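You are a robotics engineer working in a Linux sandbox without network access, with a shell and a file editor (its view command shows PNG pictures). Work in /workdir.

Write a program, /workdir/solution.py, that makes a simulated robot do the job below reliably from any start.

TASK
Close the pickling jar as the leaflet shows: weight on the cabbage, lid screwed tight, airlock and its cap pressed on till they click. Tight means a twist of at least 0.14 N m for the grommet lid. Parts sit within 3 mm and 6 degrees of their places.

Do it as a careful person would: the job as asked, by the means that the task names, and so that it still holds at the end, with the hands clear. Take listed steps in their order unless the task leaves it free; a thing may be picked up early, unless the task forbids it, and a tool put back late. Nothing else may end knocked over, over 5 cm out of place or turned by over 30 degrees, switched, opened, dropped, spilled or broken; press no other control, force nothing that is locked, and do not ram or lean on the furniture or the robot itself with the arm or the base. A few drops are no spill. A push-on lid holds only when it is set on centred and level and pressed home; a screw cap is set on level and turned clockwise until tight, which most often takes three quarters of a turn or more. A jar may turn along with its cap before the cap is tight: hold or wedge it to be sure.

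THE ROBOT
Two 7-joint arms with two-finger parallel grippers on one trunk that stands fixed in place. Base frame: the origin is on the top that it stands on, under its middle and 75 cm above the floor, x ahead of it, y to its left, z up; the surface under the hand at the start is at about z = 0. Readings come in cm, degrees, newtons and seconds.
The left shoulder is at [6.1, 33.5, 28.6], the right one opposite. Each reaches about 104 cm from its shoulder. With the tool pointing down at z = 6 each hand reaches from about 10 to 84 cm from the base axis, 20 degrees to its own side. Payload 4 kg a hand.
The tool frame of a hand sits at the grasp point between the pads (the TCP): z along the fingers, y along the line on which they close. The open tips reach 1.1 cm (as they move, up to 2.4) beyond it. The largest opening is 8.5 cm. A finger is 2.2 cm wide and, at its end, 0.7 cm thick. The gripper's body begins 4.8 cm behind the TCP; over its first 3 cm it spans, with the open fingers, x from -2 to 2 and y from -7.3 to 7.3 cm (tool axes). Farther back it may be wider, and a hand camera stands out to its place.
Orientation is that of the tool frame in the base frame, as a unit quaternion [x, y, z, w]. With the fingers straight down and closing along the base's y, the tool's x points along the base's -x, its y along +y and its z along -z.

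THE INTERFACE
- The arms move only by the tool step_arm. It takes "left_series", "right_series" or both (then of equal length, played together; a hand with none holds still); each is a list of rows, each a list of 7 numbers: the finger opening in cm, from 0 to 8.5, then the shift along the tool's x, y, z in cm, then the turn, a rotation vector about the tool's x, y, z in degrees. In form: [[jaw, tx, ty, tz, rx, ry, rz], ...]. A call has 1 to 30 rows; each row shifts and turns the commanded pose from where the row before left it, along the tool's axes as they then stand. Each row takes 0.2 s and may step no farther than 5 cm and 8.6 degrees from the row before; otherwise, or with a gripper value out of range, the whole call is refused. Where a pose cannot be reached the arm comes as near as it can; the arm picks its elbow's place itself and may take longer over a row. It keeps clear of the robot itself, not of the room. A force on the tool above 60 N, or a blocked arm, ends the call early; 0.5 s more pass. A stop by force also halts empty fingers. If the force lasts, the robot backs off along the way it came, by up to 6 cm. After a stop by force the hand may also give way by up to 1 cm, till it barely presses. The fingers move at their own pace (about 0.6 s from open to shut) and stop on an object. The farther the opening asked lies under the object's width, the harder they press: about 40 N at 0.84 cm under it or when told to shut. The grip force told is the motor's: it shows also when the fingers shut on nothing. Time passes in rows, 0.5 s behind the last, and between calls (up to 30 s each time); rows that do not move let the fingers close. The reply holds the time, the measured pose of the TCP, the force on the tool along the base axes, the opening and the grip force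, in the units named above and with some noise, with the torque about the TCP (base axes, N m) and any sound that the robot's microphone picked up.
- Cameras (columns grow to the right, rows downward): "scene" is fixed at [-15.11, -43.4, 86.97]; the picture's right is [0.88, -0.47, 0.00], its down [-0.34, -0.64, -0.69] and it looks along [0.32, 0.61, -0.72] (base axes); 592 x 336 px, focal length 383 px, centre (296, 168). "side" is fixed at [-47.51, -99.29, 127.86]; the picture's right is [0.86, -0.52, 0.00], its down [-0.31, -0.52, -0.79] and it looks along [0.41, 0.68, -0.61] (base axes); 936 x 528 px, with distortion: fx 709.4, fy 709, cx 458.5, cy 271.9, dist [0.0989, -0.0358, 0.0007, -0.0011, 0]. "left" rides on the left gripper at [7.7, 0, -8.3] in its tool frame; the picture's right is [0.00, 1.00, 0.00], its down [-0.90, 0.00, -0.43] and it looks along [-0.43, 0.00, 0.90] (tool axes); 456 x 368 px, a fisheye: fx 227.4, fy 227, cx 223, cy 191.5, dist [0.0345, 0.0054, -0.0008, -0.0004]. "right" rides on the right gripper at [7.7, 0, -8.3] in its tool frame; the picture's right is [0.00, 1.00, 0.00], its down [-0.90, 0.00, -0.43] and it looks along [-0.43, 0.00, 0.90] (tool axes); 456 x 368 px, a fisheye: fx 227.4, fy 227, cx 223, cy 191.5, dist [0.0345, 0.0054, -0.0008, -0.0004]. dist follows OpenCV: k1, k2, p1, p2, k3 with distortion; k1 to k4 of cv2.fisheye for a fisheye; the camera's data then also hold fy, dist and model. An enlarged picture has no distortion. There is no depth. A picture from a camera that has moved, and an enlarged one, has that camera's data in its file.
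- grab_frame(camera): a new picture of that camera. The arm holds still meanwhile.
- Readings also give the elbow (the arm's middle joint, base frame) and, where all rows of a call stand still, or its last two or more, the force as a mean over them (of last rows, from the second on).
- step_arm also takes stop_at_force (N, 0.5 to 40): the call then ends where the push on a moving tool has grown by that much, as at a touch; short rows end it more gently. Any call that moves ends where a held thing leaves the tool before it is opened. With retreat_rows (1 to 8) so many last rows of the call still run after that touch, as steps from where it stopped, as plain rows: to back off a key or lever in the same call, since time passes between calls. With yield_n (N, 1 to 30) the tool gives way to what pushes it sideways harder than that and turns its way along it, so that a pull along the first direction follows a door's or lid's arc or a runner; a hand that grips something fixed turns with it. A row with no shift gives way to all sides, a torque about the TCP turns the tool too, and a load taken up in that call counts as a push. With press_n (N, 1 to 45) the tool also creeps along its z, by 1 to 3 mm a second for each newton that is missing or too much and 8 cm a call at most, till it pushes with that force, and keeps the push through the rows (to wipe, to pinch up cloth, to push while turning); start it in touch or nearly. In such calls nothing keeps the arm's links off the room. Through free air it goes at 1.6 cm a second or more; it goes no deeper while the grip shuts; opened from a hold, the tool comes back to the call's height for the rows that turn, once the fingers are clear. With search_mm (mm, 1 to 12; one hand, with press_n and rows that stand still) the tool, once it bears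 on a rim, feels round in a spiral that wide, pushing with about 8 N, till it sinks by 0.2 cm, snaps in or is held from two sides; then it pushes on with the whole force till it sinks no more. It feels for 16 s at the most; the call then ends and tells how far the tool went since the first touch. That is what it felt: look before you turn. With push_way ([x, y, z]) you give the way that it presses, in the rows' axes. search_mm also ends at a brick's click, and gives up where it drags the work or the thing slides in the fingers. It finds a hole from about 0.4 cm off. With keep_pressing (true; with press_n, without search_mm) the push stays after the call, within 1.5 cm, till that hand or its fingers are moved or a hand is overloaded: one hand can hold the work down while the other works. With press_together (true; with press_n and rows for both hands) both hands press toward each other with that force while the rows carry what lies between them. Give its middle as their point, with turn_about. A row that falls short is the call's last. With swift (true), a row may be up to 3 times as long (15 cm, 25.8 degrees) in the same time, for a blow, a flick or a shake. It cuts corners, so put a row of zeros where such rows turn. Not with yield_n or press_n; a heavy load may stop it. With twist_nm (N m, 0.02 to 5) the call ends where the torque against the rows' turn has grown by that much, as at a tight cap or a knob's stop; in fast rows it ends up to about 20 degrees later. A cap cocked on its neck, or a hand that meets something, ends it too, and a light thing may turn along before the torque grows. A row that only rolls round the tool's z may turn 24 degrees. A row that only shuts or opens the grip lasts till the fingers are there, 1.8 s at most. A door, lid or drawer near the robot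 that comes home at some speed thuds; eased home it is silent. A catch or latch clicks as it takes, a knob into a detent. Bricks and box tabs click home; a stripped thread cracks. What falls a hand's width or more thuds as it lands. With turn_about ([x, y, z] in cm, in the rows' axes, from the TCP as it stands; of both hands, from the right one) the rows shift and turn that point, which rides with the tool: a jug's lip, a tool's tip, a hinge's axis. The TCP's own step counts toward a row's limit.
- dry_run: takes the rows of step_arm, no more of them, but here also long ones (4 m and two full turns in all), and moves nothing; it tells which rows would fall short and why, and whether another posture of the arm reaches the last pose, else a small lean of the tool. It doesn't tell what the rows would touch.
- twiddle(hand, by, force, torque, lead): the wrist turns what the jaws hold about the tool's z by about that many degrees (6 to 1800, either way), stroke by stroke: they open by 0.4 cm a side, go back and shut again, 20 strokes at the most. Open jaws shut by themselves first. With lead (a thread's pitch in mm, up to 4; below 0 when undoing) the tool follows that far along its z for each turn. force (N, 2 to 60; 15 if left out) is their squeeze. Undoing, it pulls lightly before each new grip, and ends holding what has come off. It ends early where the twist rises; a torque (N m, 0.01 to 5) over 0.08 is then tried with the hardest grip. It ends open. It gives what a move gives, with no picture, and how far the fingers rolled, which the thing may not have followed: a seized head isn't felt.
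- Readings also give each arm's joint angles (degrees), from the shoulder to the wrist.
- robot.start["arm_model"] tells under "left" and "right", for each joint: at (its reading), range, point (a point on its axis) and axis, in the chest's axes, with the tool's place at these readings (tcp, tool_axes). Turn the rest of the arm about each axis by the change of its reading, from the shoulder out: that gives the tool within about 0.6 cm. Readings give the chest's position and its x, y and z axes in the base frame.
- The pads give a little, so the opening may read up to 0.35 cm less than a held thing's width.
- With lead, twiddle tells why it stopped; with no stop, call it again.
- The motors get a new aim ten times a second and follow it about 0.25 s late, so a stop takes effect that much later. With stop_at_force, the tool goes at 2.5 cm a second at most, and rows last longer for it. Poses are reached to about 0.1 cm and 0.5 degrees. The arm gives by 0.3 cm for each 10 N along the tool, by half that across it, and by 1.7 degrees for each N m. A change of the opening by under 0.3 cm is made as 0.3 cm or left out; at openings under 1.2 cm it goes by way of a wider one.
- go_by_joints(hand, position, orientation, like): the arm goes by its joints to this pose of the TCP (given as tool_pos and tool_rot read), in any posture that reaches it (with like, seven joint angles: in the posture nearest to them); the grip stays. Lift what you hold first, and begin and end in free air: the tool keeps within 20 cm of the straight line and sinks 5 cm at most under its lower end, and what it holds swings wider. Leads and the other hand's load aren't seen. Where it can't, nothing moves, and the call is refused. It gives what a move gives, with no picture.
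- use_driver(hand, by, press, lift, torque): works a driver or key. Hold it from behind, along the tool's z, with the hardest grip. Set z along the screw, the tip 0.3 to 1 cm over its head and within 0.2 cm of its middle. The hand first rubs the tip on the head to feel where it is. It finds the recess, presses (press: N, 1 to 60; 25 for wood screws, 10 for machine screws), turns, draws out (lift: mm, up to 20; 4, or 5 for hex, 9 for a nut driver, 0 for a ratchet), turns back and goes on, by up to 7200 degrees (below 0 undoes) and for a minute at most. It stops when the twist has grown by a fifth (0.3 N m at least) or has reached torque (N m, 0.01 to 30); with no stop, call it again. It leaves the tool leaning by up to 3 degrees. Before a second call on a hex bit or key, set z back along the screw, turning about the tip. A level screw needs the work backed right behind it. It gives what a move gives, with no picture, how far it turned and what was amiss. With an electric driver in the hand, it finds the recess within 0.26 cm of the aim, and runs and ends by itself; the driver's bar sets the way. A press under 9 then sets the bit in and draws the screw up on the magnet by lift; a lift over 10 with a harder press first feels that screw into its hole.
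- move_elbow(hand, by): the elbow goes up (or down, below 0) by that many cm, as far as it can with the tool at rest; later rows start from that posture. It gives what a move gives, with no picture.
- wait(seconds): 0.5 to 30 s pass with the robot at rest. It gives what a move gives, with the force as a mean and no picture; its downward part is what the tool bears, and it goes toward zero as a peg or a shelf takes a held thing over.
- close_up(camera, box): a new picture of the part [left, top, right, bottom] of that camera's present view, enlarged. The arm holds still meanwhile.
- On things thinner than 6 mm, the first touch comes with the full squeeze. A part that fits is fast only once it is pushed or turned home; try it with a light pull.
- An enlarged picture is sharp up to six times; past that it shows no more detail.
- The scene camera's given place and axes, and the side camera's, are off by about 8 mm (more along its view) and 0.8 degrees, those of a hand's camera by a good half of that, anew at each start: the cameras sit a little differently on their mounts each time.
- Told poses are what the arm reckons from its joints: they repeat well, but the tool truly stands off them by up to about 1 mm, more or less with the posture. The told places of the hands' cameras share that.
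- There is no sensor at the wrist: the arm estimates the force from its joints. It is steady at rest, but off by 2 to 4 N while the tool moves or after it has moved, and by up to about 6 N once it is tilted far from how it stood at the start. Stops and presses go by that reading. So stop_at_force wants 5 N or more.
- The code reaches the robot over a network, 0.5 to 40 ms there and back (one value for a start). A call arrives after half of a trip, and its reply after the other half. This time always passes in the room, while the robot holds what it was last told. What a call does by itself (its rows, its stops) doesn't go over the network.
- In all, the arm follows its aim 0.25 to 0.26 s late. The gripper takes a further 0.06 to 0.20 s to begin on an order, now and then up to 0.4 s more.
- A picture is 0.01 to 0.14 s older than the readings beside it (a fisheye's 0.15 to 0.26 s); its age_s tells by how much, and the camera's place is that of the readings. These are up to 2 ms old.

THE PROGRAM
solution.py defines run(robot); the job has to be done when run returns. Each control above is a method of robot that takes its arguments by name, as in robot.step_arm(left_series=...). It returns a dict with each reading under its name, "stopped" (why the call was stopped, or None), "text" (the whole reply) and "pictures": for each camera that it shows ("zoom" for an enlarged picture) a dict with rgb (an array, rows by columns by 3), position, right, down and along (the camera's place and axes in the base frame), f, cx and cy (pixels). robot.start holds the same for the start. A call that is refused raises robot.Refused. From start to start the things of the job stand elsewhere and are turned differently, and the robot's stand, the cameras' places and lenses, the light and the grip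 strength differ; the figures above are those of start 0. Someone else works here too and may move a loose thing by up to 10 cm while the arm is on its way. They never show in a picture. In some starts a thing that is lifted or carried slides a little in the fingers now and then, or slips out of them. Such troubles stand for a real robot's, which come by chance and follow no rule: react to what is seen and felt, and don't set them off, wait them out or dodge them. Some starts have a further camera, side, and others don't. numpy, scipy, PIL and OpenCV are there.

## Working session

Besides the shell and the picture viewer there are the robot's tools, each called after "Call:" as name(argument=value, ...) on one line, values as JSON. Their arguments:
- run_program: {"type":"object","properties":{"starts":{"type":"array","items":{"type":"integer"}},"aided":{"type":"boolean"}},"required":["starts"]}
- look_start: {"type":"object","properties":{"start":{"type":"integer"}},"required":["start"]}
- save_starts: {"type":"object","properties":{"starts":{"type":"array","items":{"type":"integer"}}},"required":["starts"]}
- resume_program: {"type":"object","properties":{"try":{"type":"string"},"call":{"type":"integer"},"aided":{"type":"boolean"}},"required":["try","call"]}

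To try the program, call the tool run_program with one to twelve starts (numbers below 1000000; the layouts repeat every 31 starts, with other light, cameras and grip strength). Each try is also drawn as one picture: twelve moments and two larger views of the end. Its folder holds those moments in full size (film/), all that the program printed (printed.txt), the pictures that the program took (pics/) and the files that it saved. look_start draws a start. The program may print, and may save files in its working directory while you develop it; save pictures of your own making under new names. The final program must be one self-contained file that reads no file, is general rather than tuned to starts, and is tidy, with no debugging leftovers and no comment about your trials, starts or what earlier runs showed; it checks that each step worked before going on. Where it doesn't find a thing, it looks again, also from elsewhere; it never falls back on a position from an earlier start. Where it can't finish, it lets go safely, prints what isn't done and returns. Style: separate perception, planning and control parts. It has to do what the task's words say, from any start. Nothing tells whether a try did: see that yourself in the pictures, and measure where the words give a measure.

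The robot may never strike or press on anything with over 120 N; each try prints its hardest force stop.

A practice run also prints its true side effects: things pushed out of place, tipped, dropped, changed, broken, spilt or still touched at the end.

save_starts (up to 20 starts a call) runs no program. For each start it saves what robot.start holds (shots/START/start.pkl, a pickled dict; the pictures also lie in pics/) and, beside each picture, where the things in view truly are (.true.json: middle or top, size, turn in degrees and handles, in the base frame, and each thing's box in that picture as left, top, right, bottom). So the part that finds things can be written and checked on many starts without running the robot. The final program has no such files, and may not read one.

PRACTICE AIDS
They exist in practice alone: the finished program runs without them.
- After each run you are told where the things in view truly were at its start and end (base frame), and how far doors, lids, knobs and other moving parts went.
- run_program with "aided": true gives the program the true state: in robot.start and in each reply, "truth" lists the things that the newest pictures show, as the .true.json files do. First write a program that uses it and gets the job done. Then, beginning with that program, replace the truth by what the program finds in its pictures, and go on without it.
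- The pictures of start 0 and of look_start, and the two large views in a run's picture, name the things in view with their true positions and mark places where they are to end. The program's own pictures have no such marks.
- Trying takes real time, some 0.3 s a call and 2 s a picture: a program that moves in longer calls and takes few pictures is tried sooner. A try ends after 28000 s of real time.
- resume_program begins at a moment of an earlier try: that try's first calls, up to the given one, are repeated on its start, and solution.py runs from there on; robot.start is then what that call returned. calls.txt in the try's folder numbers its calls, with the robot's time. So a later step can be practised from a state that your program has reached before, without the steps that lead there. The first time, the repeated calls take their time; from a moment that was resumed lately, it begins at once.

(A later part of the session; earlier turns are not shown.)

Call:
run_program(starts=[48,1,3,5,8,9], aided=true)

```text
start 48: the program crashed; ended at 428 s after 231 calls; force stops 0; side effects: pk lock is still touched; picture: runs/020_start48/film.png
truly, at the start (base frame, cm): pickling jar middle [22.0, -38.0, 7.8], turned -90.0 degrees; pickle weight middle [32.9, -55.3, 2.9], turned 179.0 degrees; float bell middle [16.2, -25.7, 3.7], turned -18.0 degrees; grommet lid middle [27.0, -21.0, 2.9], turned -18.0 degrees; airlock cup middle [19.1, -11.1, 2.8], turned 88.0 degrees; vent cap middle [11.0, -56.5, 1.8], turned 108.0 degrees; nutcracker lever middle [40.8, 20.0, 19.6], turned to -95.0 degrees (shut -95.0, open 0.0); pickling leaflet middle [53.3, -37.6, 13.3], turned -87.0 degrees; masa ball middle [50.1, -10.1, 3.3]; bean jug middle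 [47.0, -67.1, 4.3], turned -90.0 degrees; pastry dough middle [57.0, 4.0, 3.3]; masa ball middle [59.1, -11.1, 3.3]; pickling board middle [25.5, -37.0, 2.1], turned -90.0 degrees; pastry board middle [57.0, 0.0, 0.8], turned 180.0 degrees; butter churn crank middle [72.0, 23.1, 23.7], turned to -0.0 degrees (shut 0.0, open 360.0); scrap cup middle [55.0, 19.5, 3.0], turned 180.0 degrees
truly, at the end (base frame, cm): pickling jar middle [22.1, -38.2, 7.8], turned -91.0 degrees; pickle weight middle [22.4, -38.2, 12.1], turned -68.0 degrees; float bell middle [16.2, -25.7, 3.7], turned -18.0 degrees; grommet lid middle [22.1, -38.2, 15.1], turned 111.0 degrees; airlock cup middle [29.5, -31.1, 35.9], turned 89.0 degrees; vent cap middle [11.0, -56.5, 1.8], turned 108.0 degrees; pickling board middle [25.5, -37.0, 2.1], turned -90.0 degrees; pickling leaflet middle [53.3, -37.6, 13.3], turned -87.0 degrees; masa ball middle [50.1, -10.1, 3.3]
truly, parts that move: nutcracker lever turns from -95 (shut) to 0 (open) degrees: -95 at the start, -95 to -95 on the way, -95 at the end; butter churn crank turns from 0 (shut) to 360 (open) degrees: -0 at the start, -0 to -0 on the way, -0 at the end; cherry stoner plunger slides from 0 (shut) to 34 (open) mm: -0 at the start, -0 to -0 on the way, -0 at the end
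Trouble: the weight is not quite where it was seen
Trouble: the lid is not quite where it was seen
Trouble: the airlock cup is out of the fingers' reach
Traceback (most recent call last):
  File "solution.py", line 1685, in run
    try: _run(_R(robot));_log('END')
         ~~~~^^^^^^^^^^^
  File "solution.py", line 1622, in run
    Job(robot).do()
    ~~~~~~~~~~~~~^^
  File "solution.py", line 1615, in do
    while steps and self.attempt(steps[0][1]):
                    ~~~~~~~~~~~~^^^^^^^^^^^^^
  File "solution.py", line 1665, in g
    t=_t.time();r=f(s,*a,**k)
                  ~^^^^^^^^^^
  File "solution.py", line 1591, in attempt
    step()
    ~~~~^^
  File "solution.py", line 1560, in click_on
    pose = self.bring(hand)
  File "solution.py", line 1448, in bring
    if not self.come_by(route, LID if LID in self.seated else JAR, hand.width, [pose.shifted(above + UP)]):
           ~~~~~~~~~~~~^^^^^^^^^^^^^^^^^^^^^^^^^^^^^^^^^^^^^^^^^^^^^^^^^^^^^^^^^^^^^^^^^^^^^^^^^^^^^^^^^^^
  File "solution.py", line 1376, in come_by
    return hand.enter(route)
           ~~~~~~~~~~^^^^^^^
  File "solution.py", line 1665, in g
    t=_t.time();r=f(s,*a,**k)
                  ~^^^^^^^^^^
  File "solution.py", line 1201, in enter
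    if not (self.go_home() and (self.swing(high, route.joints) or self.swing(route.poses[0], route.joints))):
            ~~~~~~~~~~~~^^
  File "solution.py", line 1186, in go_home
    return self.go_high((34, 0.7 * self.arm.shoulder[1], 52))
           ~~~~~~~~~~~~^^^^^^^^^^^^^^^^^^^^^^^^^^^^^^^^^^^^^^
  File "solution.py", line 1183, in go_high
    return self.swing(pose, self.arm.follow([pose])[1][0])
                            ~~~~~~~~~~~~~~~~~~~~~~~^^^
TypeError: 'NoneType' object is not subscriptable

start 1: the program crashed; ended at 400 s after 214 calls; force stops 0; side effects: pk lock is still touched; picture: runs/020_start1/film.png
truly, at the start (base frame, cm): pickling jar middle [26.7, -32.1, 7.8], turned -89.0 degrees; pickle weight middle [30.1, -45.1, 2.9], turned -103.0 degrees; float bell middle [22.6, -51.1, 3.7], turned 92.0 degrees; grommet lid middle [29.8, -19.1, 2.9], turned -131.0 degrees; airlock cup middle [19.2, -18.3, 2.8], turned -179.0 degrees; vent cap middle [29.0, -54.1, 2.1], turned -34.0 degrees; pickling leaflet middle [55.7, -32.5, 13.3], turned -89.0 degrees; bean jug middle [52.0, -62.1, 4.3], turned -90.0 degrees; pickling board middle [30.1, -31.0, 2.1], turned -89.0 degrees; nutcracker lever middle [45.8, 25.0, 19.6], turned to -95.0 degrees (shut -95.0, open 0.0); masa ball middle [55.1, -5.1, 3.3]; masa ball middle [64.1, -6.1, 3.3]; pastry dough middle [62.0, 9.0, 3.3]
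truly, at the end (base frame, cm): pickling jar middle [26.8, -32.1, 7.8], turned -89.0 degrees; pickle weight middle [26.9, -32.0, 12.1], turned -64.0 degrees; float bell middle [22.6, -51.1, 3.7], turned 92.0 degrees; grommet lid middle [26.8, -32.1, 15.1], turned 23.0 degrees; airlock cup middle [27.0, -21.7, 35.3], turned -90.0 degrees; vent cap middle [29.0, -54.1, 2.1], turned -34.0 degrees; pickling board middle [30.2, -31.0, 2.1], turned -89.0 degrees; pickling leaflet middle [55.7, -32.5, 13.3], turned -89.0 degrees
truly, parts that move: nutcracker lever turns from -95 (shut) to 0 (open) degrees: -95 at the start, -95 to -95 on the way, -95 at the end; cherry stoner plunger slides from 0 (shut) to 34 (open) mm: -0 at the start, -0 to -0 on the way, -0 at the end
Trouble: the airlock cup is out of the fingers' reach
Traceback (most recent call last):
  File "solution.py", line 1685, in run
    try: _run(_R(robot));_log('END')
         ~~~~^^^^^^^^^^^
  File "solution.py", line 1622, in run
    Job(robot).do()
    ~~~~~~~~~~~~~^^
  File "solution.py", line 1615, in do
    while steps and self.attempt(steps[0][1]):
                    ~~~~~~~~~~~~^^^^^^^^^^^^^
  File "solution.py", line 1665, in g
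    t=_t.time();r=f(s,*a,**k)
                  ~^^^^^^^^^^
  File "solution.py", line 1591, in attempt
    step()
    ~~~~^^
  File "solution.py", line 1560, in click_on
    pose = self.bring(hand)
  File "solution.py", line 1448, in bring
    if not self.come_by(route, LID if LID in self.seated else JAR, hand.width, [pose.shifted(above + UP)]):
           ~~~~~~~~~~~~^^^^^^^^^^^^^^^^^^^^^^^^^^^^^^^^^^^^^^^^^^^^^^^^^^^^^^^^^^^^^^^^^^^^^^^^^^^^^^^^^^^
  File "solution.py", line 1376, in come_by
    return hand.enter(route)
           ~~~~~~~~~~^^^^^^^
  File "solution.py", line 1665, in g
    t=_t.time();r=f(s,*a,**k)
                  ~^^^^^^^^^^
  File "solution.py", line 1201, in enter
    if not (self.go_home() and (self.swing(high, route.joints) or self.swing(route.poses[0], route.joints))):
            ~~~~~~~~~~~~^^
  File "solution.py", line 1186, in go_home
    return self.go_high((34, 0.7 * self.arm.shoulder[1], 52))
           ~~~~~~~~~~~~^^^^^^^^^^^^^^^^^^^^^^^^^^^^^^^^^^^^^^
  File "solution.py", line 1183, in go_high
    return self.swing(pose, self.arm.follow([pose])[1][0])
                            ~~~~~~~~~~~~~~~~~~~~~~~^^^
TypeError: 'NoneType' object is not subscriptable

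start 3: the program ran to its end; ended at 450 s after 279 calls; force stops 0; side effects: none; picture: runs/020_start3/film.png
truly, at the start (base frame, cm): pickling jar middle [22.0, 2.0, 7.8], turned -90.0 degrees; pickle weight middle [29.0, -17.9, 2.9], turned 27.0 degrees; float bell middle [21.3, -13.5, 3.7], turned -121.0 degrees; grommet lid middle [27.8, 15.5, 2.9], turned 119.0 degrees; airlock cup middle [12.3, 19.8, 2.8], turned -75.0 degrees; vent cap middle [13.1, -17.1, 2.1], turned 50.0 degrees; pickling leaflet middle [50.6, 2.0, 13.3], turned -90.0 degrees; bean jug middle [47.0, -27.1, 4.3], turned -90.0 degrees; masa ball middle [50.1, 29.9, 3.3]; pickling board middle [25.5, 3.0, 2.1], turned -90.0 degrees
truly, at the end (base frame, cm): pickling jar middle [22.0, 2.0, 7.8], turned -90.0 degrees; pickle weight middle [21.8, 1.9, 12.1], turned 96.0 degrees; float bell middle [21.3, -13.5, 3.7], turned -121.0 degrees; grommet lid middle [22.0, 2.0, 15.1], turned -7.0 degrees; airlock cup middle [12.3, 19.8, 2.8], turned -77.0 degrees; vent cap middle [13.1, -17.1, 2.1], turned 50.0 degrees; cherry stoner plunger middle [27.0, 79.0, 18.7], slid to -0.0 (shut 0.0, open 3.4); nutcracker lever middle [40.8, 60.0, 19.6], turned to -95.0 degrees (shut -95.0, open 0.0); pickling board middle [25.5, 3.0, 2.1], turned -90.0 degrees
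truly, parts that move: cherry stoner plunger slides from 0 (shut) to 34 (open) mm: -0 at the start, -0 to -0 on the way, -0 at the end; nutcracker lever turns from -95 (shut) to 0 (open) degrees: -95 at the start, -95 to -95 on the way, -95 at the end
Trouble: the arm cannot bring the weight to the jar
Trouble: the weight is not quite where it was seen
Trouble: the arm cannot bring the weight to the jar
Trouble: the weight is not quite where it was seen
Trouble: the fingers did not close on the lid
Trouble: the lid is not quite where it was seen
Trouble: the fingers met something on the way to the airlock cup
Trouble: the fingers met something on the way to the airlock cup
Trouble: the fingers met something on the way to the airlock cup
Trouble: the fingers met something on the way to the airlock cup
Trouble: the fingers met something on the way to the airlock cup
Trouble: the fingers met something on the way to the airlock cup
Not done: press the airlock cup on; put the float bell in; press the vent cap on

start 5: the program crashed; ended at 394 s after 211 calls; force stops 0; side effects: pk lock is still touched; picture: runs/020_start5/film.png
truly, at the start (base frame, cm): pickling jar middle [26.7, -32.3, 7.8], turned -90.0 degrees; pickle weight middle [32.3, -45.8, 2.9], turned 69.0 degrees; float bell middle [18.8, -53.6, 3.7], turned 14.0 degrees; grommet lid middle [36.4, -19.5, 2.9], turned -116.0 degrees; airlock cup middle [21.5, -18.0, 2.8], turned -93.0 degrees; vent cap middle [26.7, -54.3, 2.1], turned 54.0 degrees; bean jug middle [52.0, -62.1, 4.3], turned -90.0 degrees; nutcracker lever middle [45.8, 25.0, 19.6], turned to -95.0 degrees (shut -95.0, open 0.0); pickling leaflet middle [59.6, -32.6, 13.3], turned -88.0 degrees; masa ball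 middle [55.1, -5.1, 3.3]; pickling board middle [30.2, -31.3, 2.1], turned -90.0 degrees; masa ball middle [64.1, -6.1, 3.3]; pastry dough middle [62.0, 9.0, 3.3]; pastry board middle [62.0, 5.0, 0.8], turned 180.0 degrees
truly, at the end (base frame, cm): pickling jar middle [26.9, -32.5, 7.8], turned -91.0 degrees; pickle weight middle [26.9, -32.6, 12.1], turned 83.0 degrees; float bell middle [18.8, -53.6, 3.7], turned 14.0 degrees; grommet lid middle [26.9, -32.5, 15.1], turned 7.0 degrees; airlock cup middle [27.1, -22.1, 35.4], turned -168.0 degrees; vent cap middle [26.7, -54.3, 2.1], turned 54.0 degrees; pickling board middle [30.3, -31.3, 2.1], turned -90.0 degrees; pickling leaflet middle [59.6, -32.6, 13.3], turned -88.0 degrees
truly, parts that move: nutcracker lever turns from -95 (shut) to 0 (open) degrees: -95 at the start, -95 to -95 on the way, -95 at the end; cherry stoner plunger slides from 0 (shut) to 34 (open) mm: -0 at the start, -0 to -0 on the way, -0 at the end
Traceback (most recent call last):
  File "solution.py", line 1685, in run
    try: _run(_R(robot));_log('END')
         ~~~~^^^^^^^^^^^
  File "solution.py", line 1622, in run
    Job(robot).do()
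    ~~~~~~~~~~~~~^^
  File "solution.py", line 1615, in do
    while steps and self.attempt(steps[0][1]):
                    ~~~~~~~~~~~~^^^^^^^^^^^^^
  File "solution.py", line 1665, in g
    t=_t.time();r=f(s,*a,**k)
                  ~^^^^^^^^^^
  File "solution.py", line 1591, in attempt
    step()
    ~~~~^^
  File "solution.py", line 1560, in click_on
    pose = self.bring(hand)
  File "solution.py", line 1448, in bring
    if not self.come_by(route, LID if LID in self.seated else JAR, hand.width, [pose.shifted(above + UP)]):
           ~~~~~~~~~~~~^^^^^^^^^^^^^^^^^^^^^^^^^^^^^^^^^^^^^^^^^^^^^^^^^^^^^^^^^^^^^^^^^^^^^^^^^^^^^^^^^^^
  File "solution.py", line 1376, in come_by
    return hand.enter(route)
           ~~~~~~~~~~^^^^^^^
  File "solution.py", line 1665, in g
    t=_t.time();r=f(s,*a,**k)
                  ~^^^^^^^^^^
  File "solution.py", line 1201, in enter
    if not (self.go_home() and (self.swing(high, route.joints) or self.swing(route.poses[0], route.joints))):
            ~~~~~~~~~~~~^^
  File "solution.py", line 1186, in go_home
    return self.go_high((34, 0.7 * self.arm.shoulder[1], 52))
           ~~~~~~~~~~~~^^^^^^^^^^^^^^^^^^^^^^^^^^^^^^^^^^^^^^
  File "solution.py", line 1183, in go_high
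    return self.swing(pose, self.arm.follow([pose])[1][0])
                            ~~~~~~~~~~~~~~~~~~~~~~~^^^
TypeError: 'NoneType' object is not subscriptable

start 8: the program ran to its end; ended at 652 s after 396 calls; force stops 0; side effects: none; picture: runs/020_start8/film.png
truly, at the start (base frame, cm): pickling jar middle [22.0, -3.0, 7.8], turned -90.0 degrees; pickle weight middle [27.9, -23.9, 2.9], turned -32.0 degrees; float bell middle [18.3, 10.9, 3.7], turned -101.0 degrees; grommet lid middle [33.4, 17.4, 2.9], turned 32.0 degrees; airlock cup middle [20.9, 22.0, 2.8], turned -157.0 degrees; vent cap middle [10.9, -23.5, 1.7], turned 68.0 degrees; pickling leaflet middle [50.5, -2.0, 13.3], turned -90.0 degrees; pickling board middle [25.5, -2.0, 2.1], turned -90.0 degrees; nutcracker lever middle [40.8, 55.0, 19.6], turned to -95.0 degrees (shut -95.0, open 0.0); masa ball middle [50.1, 24.9, 3.3]; masa ball middle [59.1, 23.9, 3.3]; bean jug middle [47.0, -32.1, 4.3], turned -90.0 degrees; pastry dough middle [57.1, 39.0, 3.3]; pastry board middle [57.0, 35.0, 0.8], turned 180.0 degrees
truly, at the end (base frame, cm): pickling jar middle [22.0, -3.1, 7.8], turned -92.0 degrees; pickle weight middle [21.0, -3.4, 12.1], turned -46.0 degrees; float bell middle [22.2, -3.2, 20.7], turned 105.0 degrees; grommet lid middle [22.0, -3.1, 15.1], turned 180.0 degrees; airlock cup middle [22.0, -3.1, 18.7], turned -60.0 degrees; vent cap middle [22.0, -3.1, 23.3], turned 56.0 degrees; pickling board middle [25.5, -2.0, 2.1], turned -90.0 degrees; pickling leaflet middle [50.5, -2.0, 13.3], turned -90.0 degrees
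truly, parts that move: nutcracker lever turns from -95 (shut) to 0 (open) degrees: -95 at the start, -95 to -95 on the way, -95 at the end; cherry stoner plunger slides from 0 (shut) to 34 (open) mm: -0 at the start, -0 to -0 on the way, -0 at the end
Trouble: the weight caught on the way in
Trouble: the weight caught on the way in
Trouble: the lid did not come to sit on the thread
Trouble: the arm cannot bring the float bell to the jar
Trouble: the float bell is no longer in the fingers
Trouble: the arm cannot bring the float bell to the jar
The jar is closed.

start 9: the program ran to its end; ended at 263 s after 168 calls; force stops 0; side effects: none; picture: runs/020_start9/film.png
truly, at the start (base frame, cm): pickling jar middle [22.0, -38.0, 7.8], turned -90.0 degrees; pickle weight middle [31.8, -56.1, 2.9], turned -95.0 degrees; float bell middle [13.7, -28.9, 3.7], turned -49.0 degrees; grommet lid middle [22.9, -15.9, 2.9], turned 46.0 degrees; airlock cup middle [13.5, -7.8, 1.7], turned 84.0 degrees; vent cap middle [11.2, -48.0, 1.8], turned 15.0 degrees; pickling leaflet middle [52.6, -38.1, 13.3], turned -90.0 degrees; bean jug middle [47.0, -67.1, 4.3], turned -90.0 degrees; masa ball middle [50.1, -10.1, 3.3]; pastry dough middle [57.0, 4.0, 3.3]; masa ball middle [59.1, -11.1, 3.3]; nutcracker lever middle [40.8, 20.0, 19.6], turned to -95.0 degrees (shut -95.0, open 0.0); pastry board middle [57.0, 0.0, 0.8], turned 180.0 degrees; butter churn crank middle [72.0, 23.1, 23.7], turned to -0.0 degrees (shut 0.0, open 360.0); rolling pin middle [74.0, 1.0, 2.8], turned -90.0 degrees; scrap cup middle [55.0, 19.5, 3.0], turned 180.0 degrees
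truly, at the end (base frame, cm): pickling jar middle [21.7, -37.9, 7.8], turned -89.0 degrees; pickle weight middle [23.5, -57.0, 2.9], turned -88.0 degrees; float bell middle [13.7, -28.9, 3.7], turned -49.0 degrees; grommet lid middle [22.9, -15.9, 2.9], turned 46.0 degrees; airlock cup middle [13.5, -7.8, 1.7], turned 84.0 degrees; vent cap middle [11.2, -48.0, 1.8], turned 15.0 degrees; bean jug middle [47.0, -67.1, 4.3], turned -90.0 degrees; pickling board middle [25.5, -37.0, 2.1], turned -90.0 degrees; cherry stoner plunger middle [27.0, 39.0, 18.7], slid to -0.0 (shut 0.0, open 3.4); pickling leaflet middle [52.6, -38.1, 13.3], turned -90.0 degrees
truly, parts that move: nutcracker lever turns from -95 (shut) to 0 (open) degrees: -95 at the start, -95 to -95 on the way, -95 at the end; butter churn crank turns from 0 (shut) to 360 (open) degrees: -0 at the start, -0 to -0 on the way, -0 at the end; cherry stoner plunger slides from 0 (shut) to 34 (open) mm: -0 at the start, -0 to -0 on the way, -0 at the end
Trouble: the weight caught on the way in
Trouble: the weight caught on the way in
Trouble: the weight is not quite where it was seen
Trouble: the weight caught on the way in
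Trouble: the weight caught on the way in
Trouble: the weight is not quite where it was seen
Not done: put the weight on the cabbage; set the lid on; screw the lid tight; press the airlock cup on; put the float bell in; press the vent cap on
```

```bash
cd /workdir; cat > lg.sh <<'E'
#!/bin/sh
# lg.sh RUN FROM TO : compact log
awk -v a=${2:-0} -v b=${3:-99999} '{n=substr($3,2)+0; if(n>=a && n<=b) print}' /workdir/runs/$1/log.txt | sed -e "s/stopped in row \([0-9]*\) ([a-z]* hand): the \([a-z]*\).*/stop \1 \2/" -e "s/'stop_at_force'/saf/" -e 's/  */ /g' | cut -c1-${4:-170}
E
chmod +x lg.sh; ./lg.sh 020_start9 45 | head -70
```

```text
 101.0 100 #46 fit see lid q0.99 s0.81 [ 22.59 -15.28 0.96] t0.2 err [-0.32 0.61 -0.14] tilt 0.2/0 r [71, 17, -16, 128, 35, 65, 27]
 101.0 100 #46 calib [-0.13 0.47 0.54 0.22 -0.52 -0.13] [0.02 0.03 0.01 0.03 0.04]
 116.7 115 #51 fit see jar q1.00 s0.57 [ 21.93 -37.96 1.12] t0.0 err [-0.07 0.04 0.02] tilt 0.0/0 r [-11, -11, -1, 96, 0, 96, -169]
 116.7 116 #52 fit see lid q1.00 s0.80 [ 22.82 -15.89 1.1 ] t0.1 err [-0.08 0. 0. ] tilt 0.1/0 r [-11, -11, -1, 96, 0, 96, -169]
 116.7 116 #53 fit see weight q1.00 s0.89 [ 31.72 -55.98 1.1 ] t0.0 err [-0.08 0.12 0. ] tilt 0.0/0 r [-11, -11, -1, 96, 0, 96, -169]
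 116.7 118 #54 fit see airlock cup q0.97 s0.87 [ 8.99 -7.3 1.73] t89.8 err [-0.14 0.02 0.05] tilt 89.8/90 r [-11, -11, -1, 96, 0, 96, -169]
 116.7 119 #55 fit see float bell q1.00 s0.78 [ 13.65 -28.91 1.1 ] t0.0 err [-0.05 -0.01 0. ] tilt 0.0/0 r [-11, -11, -1, 96, 0, 96, -169]
 116.7 120 #56 fit see vent cap q0.24 s0.15 [ 41.25 -15.77 0. ] t0.0 err [30.05 32.23 -0.8 ] tilt 0.0/25 r [-11, -11, -1, 96, 0, 96, -169]
 116.7 121 #57 fit see vent cap q0.19 s0.13 [ 40.59 -52.47 -0. ] t0.0 err [29.39 -4.47 -0.8 ] tilt 0.0/25 r [-11, -11, -1, 96, 0, 96, -169]
 116.7 121 #58 fit see vent cap q1.00 s0.84 [ 11.63 -47.86 1.06] t24.3 err [0.02 0.14 0.17] tilt 24.3/25 r [-11, -11, -1, 96, 0, 96, -169]
 116.7 121 #58 STEP weight
 116.7 124 #58 pickups weight deliveries 3s [('right', 1.8, 10, 0, 3.6), ('right', 1.8, -10, 0, 3.7), ('right', 1.8, -10, 0, 3.7)]
 128.2 132 #64 fit see weight q1.00 s0.87 [ 31.77 -56.09 1.09] t0.0 err [-0.03 0.01 -0.01] tilt 0.0/0 r [-35, 27, 4, 111, 3, 51, -158]
 132.2 136 #66 step 13 {saf: 6.0} [32.05, -56.13, 5.47] F [-1.4, 0.8, 0.1] T -0.02 w 3.75 
 133.6 138 #67 grip right weight 1.76 [ 32.04 -56.12 5.55]
 138.0 145 #71 fit held weight q0.90 s0.72 [ 31.86 -56.14 33.41] t1.4 err [-0.08 0.07 -0.09] tilt 1.4/0 r [-35, 12, 4, 81, 3, 97, -156]
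 143.5 153 #76 fit see jar q0.89 s0.58 [ 22.06 -38.08 1.11] t0.2 err [ 0.04 -0.06 0.01] tilt 0.2/0 r [-22, 16, -2, 118, 5, 57, -163]
 146.0 158 #79 fit held weight q1.00 s0.83 [ 22.1 -38.12 15.88] t1.0 err [-0.13 -0.01 -0.12] tilt 1.0/1 r [-17, -1, -4, 130, 3, 62, -169]
 148.7 164 #81 step 17 {saf: 6.0} [22.87, -38.13, 19.03] F [0.6, 1.1, -0.3] T -0.04 w 1.76 ['stop 5 force
 149.7 166 #82 step 14 {saf: 6.0} [22.86, -38.14, 19.07] F [0.4, 0.2, 0.6] T -0.04 w 1.76 ['stop 2 force
 149.7 166 #82 TROUBLE the weight caught on the way in
 156.6 176 #88 fit see jar q0.84 s0.55 [ 21.94 -37.92 1.12] t0.2 err [ 0.03 -0.01 0.02] tilt 0.2/0 r [-8, 17, 2, 118, 7, 57, -155]
 159.3 182 #91 fit held weight q0.96 s0.63 [ 21.15 -38.28 16.14] t8.6 err [-0.39 -0.11 -0.08] tilt 8.6/28 r [-6, -2, 1, 131, 6, 62, -156]
 161.7 186 #94 fit held weight q0.87 s0.60 [ 22.3 -37.79 16.16] t13.3 err [-0.49 -0.12 0.01] tilt 13.3/20 r [-8, -8, 3, 136, 4, 56, -152]
 164.0 190 #97 fit held weight q0.85 s0.68 [ 21.53 -38.01 15.83] t14.6 err [-0.34 -0.18 -0.03] tilt 14.6/33 r [-5, 3, -2, 129, 8, 64, -161]
 169.1 198 #99 step 16 {saf: 6.0} [22.36, -37.59, 15.49] F [-1.4, 0.0, 0.2] T -0.02 w 1.71 ['stop 16 force
 170.1 200 #100 step 3 {saf: 6.0} [22.4, -37.6, 15.48] F [0.0, 0.1, -0.5] T -0.01 w 1.71 ['stop 2 force
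 170.1 200 #100 TROUBLE the weight caught on the way in
 180.0 216 #105 step 12 {saf: 6.0} [24.33, -57.25, 6.28] F [-2.6, -0.6, 1.3] T 0.11 w 1.71 ['stop 9 force
 181.1 218 #106 step 6 {saf: 6.0} [24.32, -57.29, 6.27] F [-0.7, -1.5, -0.1] T 0.08 w 1.71 ['stop 3 force
 184.3 224 #108 pickups weight deliveries 3s [('right', 1.8, 10, 0, 3.3), ('right', 1.8, 10, 0, 3.4), ('right', 1.8, -10, 0, 3.6)]
 192.6 232 #114 fit see weight q1.00 s0.87 [ 23.89 -57.25 1.09] t0.1 err [-0.01 0.05 -0.01] tilt 0.1/0 r [-46, 21, 2, 120, 6, 47, -152]
 192.6 232 #114 TROUBLE the weight is not quite where it was seen
 194.6 236 #115 pickups weight deliveries 2s [('right', 1.8, 10, 0, 3.3), ('right', 1.8, 10, 0, 3.3), ('right', 1.8, 10, 0, 3.6)]
 201.2 243 #120 fit see weight q1.00 s0.88 [ 23.89 -57.28 1.09] t0.1 err [-0.02 0.02 -0.01] tilt 0.1/0 r [-44, 23, 4, 120, 6, 46, -152]
 205.4 247 #122 step 13 {saf: 6.0} [24.09, -57.42, 5.47] F [0.5, 1.2, 0.1] T -0.08 w 3.84 
 206.7 249 #123 grip right weight 1.79 [ 24.1 -57.42 5.48]
 211.3 257 #127 fit held weight q0.98 s0.79 [ 23.92 -57.32 33.44] t2.8 err [-0.06 0.01 -0.06] tilt 2.8/0 r [-43, 4, 6, 90, 5, 94, -146]
 217.5 267 #132 fit see jar q0.85 s0.57 [ 21.96 -37.89 1.11] t0.2 err [0.03 0.01 0.01] tilt 0.2/0 r [-10, 17, -1, 118, 8, 57, -156]
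 220.1 274 #135 fit held weight q1.00 s0.84 [ 21.94 -37.97 15.88] t0.5 err [-0.07 -0.07 -0.13] tilt 0.5/2 r [-9, -2, -2, 131, 6, 62, -157]
 222.4 279 #137 step 17 {saf: 6.0} [22.46, -37.73, 18.98] F [2.6, 1.1, -0.5] T -0.01 w 1.79 ['stop 5 force
 223.4 282 #138 step 14 {saf: 6.0} [22.38, -37.68, 19.04] F [1.9, 0.2, -0.4] T -0.11 w 1.79 ['stop 2 force
 223.4 282 #138 TROUBLE the weight caught on the way in
 230.2 294 #144 fit see jar q0.84 s0.55 [ 21.83 -37.86 1.12] t0.2 err [0.01 0.04 0.02] tilt 0.2/0 r [-8, 17, 0, 117, 7, 58, -156]
 232.9 299 #147 fit held weight q0.91 s0.58 [ 21.42 -38.03 16.03] t2.6 err [-0.35 -0.16 -0.07] tilt 2.6/25 r [-6, -2, 0, 131, 6, 62, -157]
 234.8 303 #150 fit held weight q0.91 s0.65 [ 21.81 -37.8 15.99] t1.0 err [-0.41 -0.12 -0.01] tilt 1.0/28 r [-6, 2, -1, 130, 7, 64, -159]
 238.8 309 #152 step 16 {saf: 6.0} [22.8, -37.49, 15.78] F [0.1, -1.6, -0.4] T 0.0 w 1.79 ['stop 13 force
 239.8 312 #153 step 5 {saf: 6.0} [22.84, -37.48, 15.78] F [0.2, -0.9, -0.3] T 0.05 w 1.79 ['stop 3 force
 239.8 312 #153 TROUBLE the weight caught on the way in
 249.0 326 #158 step 12 {saf: 6.0} [24.91, -56.98, 6.55] F [-1.4, 0.4, -0.2] T 0.02 w 1.79 ['stop 7 force
 250.1 328 #159 step 8 {saf: 6.0} [24.97, -56.94, 6.54] F [0.6, 0.2, 1.5] T 0.04 w 1.79 ['stop 3 force
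 253.4 333 #161 pickups weight deliveries 2s [('right', 1.8, 10, 0, 3.3), ('right', 1.8, 10, 0, 3.4), ('right', 1.8, -10, 0, 3.5)]
 261.2 341 #167 fit see weight q1.00 s0.89 [ 23.45 -56.94 1.09] t0.0 err [-0.05 0.06 -0.01] tilt 0.0/0 r [-44, 21, 4, 120, 5, 48, -151]
 261.2 341 #167 TROUBLE the weight is not quite where it was seen
 263.1 342 #168 END
```

```bash
cd /workdir && ./lg.sh 020_start8 45 150 | head -60; grep calib runs/020*/log.txt
```

```text
 79.1 81 #46 fit see lid q1.00 s0.84 [33.03 17.47 1.26] t0.1 err [-0.37 0.08 0.16] tilt 0.1/0 r [68, 43, 0, 71, 22, 70, 74]
 79.1 81 #46 calib [ 0.05 0.11 0.32 -0.12 0.1 0.03] [0.05 0.05 0.01 0.02 0.01]
 85.6 89 #51 fit see jar q0.99 s0.55 [21.94 -3. 1.12] t0.0 err [-0.07 0.01 0.02] tilt 0.0/0 r [52, 10, -2, 75, 0, 96, 126]
 85.6 90 #52 fit see lid q1.00 s0.85 [33.37 17.28 1.1 ] t0.1 err [-0.03 -0.12 0. ] tilt 0.1/0 r [52, 10, -2, 75, 0, 96, 126]
 85.6 91 #53 fit see weight q1.00 s0.90 [ 27.8 -23.9 1.1] t0.1 err [-0.1 0.01 0. ] tilt 0.1/0 r [52, 10, -2, 75, 0, 96, 126]
 85.6 92 #54 fit see airlock cup q0.41 s0.33 [ 42.05 -13.72 1.75] t90.0 err [ 21.16 -40.12 -1.05] tilt 90.0/91 r [52, 10, -2, 75, 0, 96, 126]
 85.6 94 #55 fit see airlock cup q0.44 s0.33 [ 41.96 -18.76 1.78] t90.4 err [ 21.14 -36.36 -1.05] tilt 90.4/91 r [52, 10, -2, 75, 0, 96, 126]
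 85.6 95 #56 fit see airlock cup q0.94 s0.85 [25.02 23.58 2.87] t90.3 err [ 0.06 -0.12 0.05] tilt 90.3/91 r [52, 10, -2, 75, 0, 96, 126]
 85.6 97 #57 fit see float bell q1.00 s0.77 [18.3 10.84 1.1 ] t0.1 err [ 0. -0.05 0. ] tilt 0.1/0 r [52, 10, -2, 75, 0, 96, 126]
 85.6 98 #58 fit see vent cap q1.00 s0.84 [ 11.25 -23.35 1.06] t22.0 err [-0.02 0.15 0.28] tilt 22.0/22 r [52, 10, -2, 75, 0, 96, 126]
 85.6 98 #58 STEP weight
 85.6 99 #58 pickups weight deliveries 1s [('right', 1.8, 5, 0, 3.2), ('right', 1.8, -5, 0, 3.4), ('right', 1.8, 5, 0, 3.5)]
 96.8 107 #64 fit see weight q1.00 s0.87 [ 27.86 -23.9 1.1 ] t0.0 err [-0.05 -0. -0. ] tilt 0.0/0 r [20, 13, 1, 134, -3, 38, 163]
 100.6 110 #66 step 12 {saf: 6.0} [27.9, -23.92, 5.55] F [-0.4, 0.3, -0.5] T 0.24 w 3.77 
 102.0 112 #67 grip right weight 1.8 [ 27.95 -23.9 5.57]
 106.2 119 #71 fit held weight q0.94 s0.79 [ 27.91 -23.82 33.38] t1.0 err [-0.01 -0.03 -0.12] tilt 1.0/0 r [7, -7, -11, 100, -3, 92, 162]
 112.4 128 #76 fit see jar q0.96 s0.74 [22.04 -2.91 1.12] t0.2 err [0.02 0.07 0.02] tilt 0.2/0 r [50, 28, -3, 95, -3, 61, 128]
 114.9 133 #79 fit held weight q0.92 s0.79 [22.14 -2.96 15.96] t1.2 err [-0.1 0.03 -0.04] tilt 1.2/1 r [52, 14, -6, 111, -4, 58, 125]
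 117.3 137 #81 step 17 {saf: 6.0} [22.45, -2.88, 19.17] F [1.6, -0.3, 0.3] T 0.02 w 1.8 ['stop 5 force
 118.4 139 #82 step 15 {saf: 6.0} [22.4, -2.87, 19.25] F [1.1, -1.2, -2.2] T -0.03 w 1.8 ['stop 3 force
 118.4 139 #82 TROUBLE the weight caught on the way in
 125.1 150 #88 fit see jar q0.98 s0.75 [21.92 -3.01 1.11] t0.3 err [-0.02 0.06 0.01] tilt 0.3/0 r [51, 29, -1, 94, -6, 62, 131]
 127.6 154 #91 fit held weight q0.85 s0.59 [21.3 -2.97 16.06] t1.6 err [-0.45 0.03 -0.04] tilt 1.6/26 r [53, 15, -4, 111, -5, 59, 126]
 129.8 157 #94 fit held weight q0.75 s0.54 [21.88 -3.05 15.95] t0.7 err [-0.39 -0.04 -0.05] tilt 0.7/25 r [53, 14, -4, 111, -4, 58, 125]
 134.3 163 #96 step 16 {saf: 6.0} [22.58, -3.03, 15.72] F [-1.3, -1.8, 0.6] T -0.02 w 1.77 ['stop 14 force
 135.4 165 #97 step 4 {saf: 6.0} [22.59, -3.03, 15.72] F [-1.1, -1.4, 0.9] T -0.04 w 1.77 ['stop 3 force
 135.4 165 #97 TROUBLE the weight caught on the way in
 142.0 174 #103 fit see jar q0.96 s0.76 [21.91 -2.99 1.11] t0.2 err [-0.01 0.09 0.01] tilt 0.2/0 r [51, 28, -2, 95, -3, 60, 128]
 144.5 179 #106 fit held weight q0.71 s0.46 [22.28 -3.08 16.04] t4.8 err [-0.37 0.02 0.04] tilt 4.8/24 r [53, 14, -5, 111, -3, 58, 124]
 146.7 183 #109 fit held weight q0.99 s0.81 [21.37 -2.92 16.02] t27.3 err [-0.11 -0.01 -0.08] tilt 27.3/28 r [49, 17, -6, 109, -7, 61, 129]
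 149.5 187 #112 fit held weight q0.79 s0.69 [21.93 -3.05 15.91] t0.2 err [-0.06 0.05 -0.09] tilt 0.2/1 r [82, 9, 3, 121, 22, 49, 87]
 154.3 194 #114 step 16 {saf: 6.0} [21.28, -2.97, 14.69] F [-0.8, -0.3, -0.1] T 0.1 w 1.77 
 154.3 194 #114 let go weight off 0.04
 158.4 199 #118 fit see weight q1.00 s0.79 [22. -2.98 10.29] t6.9 err [-0.22 0.02 -0.03] tilt 6.9/0 r [78, 0, -1, 100, 18, 78, 98]
 158.4 199 #118 STEP set_lid
 158.4 199 #118 pickups lid deliveries 1s [('right', 4.5, 0, 0, 1.4), ('right', 4.5, 0, 0, 1.4), ('right', 4.5, 0, 0, 1.4)]
 167.1 208 #124 fit see lid q1.00 s0.85 [33.36 17.4 1.09] t0.0 err [-0.04 0. -0.01] tilt 0.0/0 r [60, 44, -2, 75, 2, 60, 147]
 171.2 211 #126 step 13 {saf: 6.0} [33.33, 17.41, 5.17] F [-0.8, -2.2, -0.5] T 0.18 w 6.55 
 172.5 213 #127 grip right lid 4.47 [33.32 17.41 5.16]
 177.1 223 #131 fit held lid q0.98 s0.79 [33.51 17.27 33.45] t0.8 err [ 0.01 0.05 -0.15] tilt 0.8/1 r [60, 39, -4, 37, 2, 103, 148]
 182.7 233 #136 fit see jar q0.96 s0.75 [21.9 -3.02 1.1 ] t0.2 err [-0.01 0.08 0. ] tilt 0.2/0 r [55, 25, -1, 98, 0, 57, 123]
 185.2 239 #139 fit held lid q0.99 s0.81 [21.8 -2.94 15.91] t1.5 err [-0.05 0.05 -0.09] tilt 1.5/2 r [58, 12, -4, 114, 0, 54, 118]
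 187.1 244 #142 fit held lid q0.99 s0.82 [21.92 -3.01 15.91] t1.4 err [-0.04 -0.01 -0.09] tilt 1.4/1 r [59, 12, -4, 114, 2, 54, 116]
 189.6 251 #144 step 14 {saf: 6.0} [21.77, -3.12, 19.26] F [-1.4, -3.2, 0.3] T 0.14 w 4.44 ['stop 5 force
 190.8 254 #145 step 12 {saf: 6.0} [21.75, -3.03, 19.23] F [-1.7, -1.0, -0.6] T 0.05 w 4.44 ['stop 3 force
 190.8 254 #145 TROUBLE the lid did not come to sit on the thread
runs/020_start1/log.txt: 130.1  117 #50   calib [-0.02 -0.38 -0.36  0.21 -0.11  0.21] [0.02 0.03 0.03 0.05 0.07]
runs/020_start1/log.txt: 372.8  453 #191   calib [-0.26 -0.33  0.4  -0.16  0.45 -0.27] [0.02 0.02 0.03 0.   0.04]
runs/020_start3/log.txt:  77.9   77 #42   calib [ 0.55 -0.06 -0.13  0.08 -0.1   0.65] [0.01 0.01 0.01 0.05 0.03]
runs/020_start48/log.txt:  98.9   93 #44   calib [ 0.27  0.08  0.64 -0.2   0.22 -0.64] [0.06 0.06 0.04 0.1  0.15]
runs/020_start48/log.txt: 106.9  101 #50   calib [ 0.25  0.07  0.62 -0.21  0.25 -0.62] [0.06 0.07 0.03 0.09 0.17 0.04]
runs/020_start48/log.txt: 118.5  111 #56   calib [ 0.28  0.07  0.6  -0.16  0.18 -0.52] [0.04 0.11 0.03 0.09 0.19 0.05 0.31]
runs/020_start48/log.txt: 392.4  494 #208   calib [-0.15 -0.38 -0.93  0.54 -0.49 -0.27] [0.01 0.02 0.02 0.02 0.02]
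runs/020_start5/log.txt: 138.9  130 #56   calib [-0.47 -0.39  1.1  -0.07  0.18 -0.01] [0.03 0.01 0.02 0.05 0.03]
runs/020_start5/log.txt: 360.4  443 #188   calib [ 0.1  -0.41 -0.7   0.26  0.59 -0.16] [0.02 0.02 0.01 0.02 0.04]
runs/020_start8/log.txt:  79.1   81 #46   calib [ 0.05  0.11  0.32 -0.12  0.1   0.03] [0.05 0.05 0.01 0.02 0.01]
runs/020_start8/log.txt: 609.0  863 #363   calib [ 0.24  0.03  0.77  0.11 -0.04  0.29] [0.02 0.03 0.01 0.03 0.02]
runs/020_start9/log.txt: 101.0  100 #46   calib [-0.13  0.47  0.54  0.22 -0.52 -0.13] [0.02 0.03 0.01 0.03 0.04]
```

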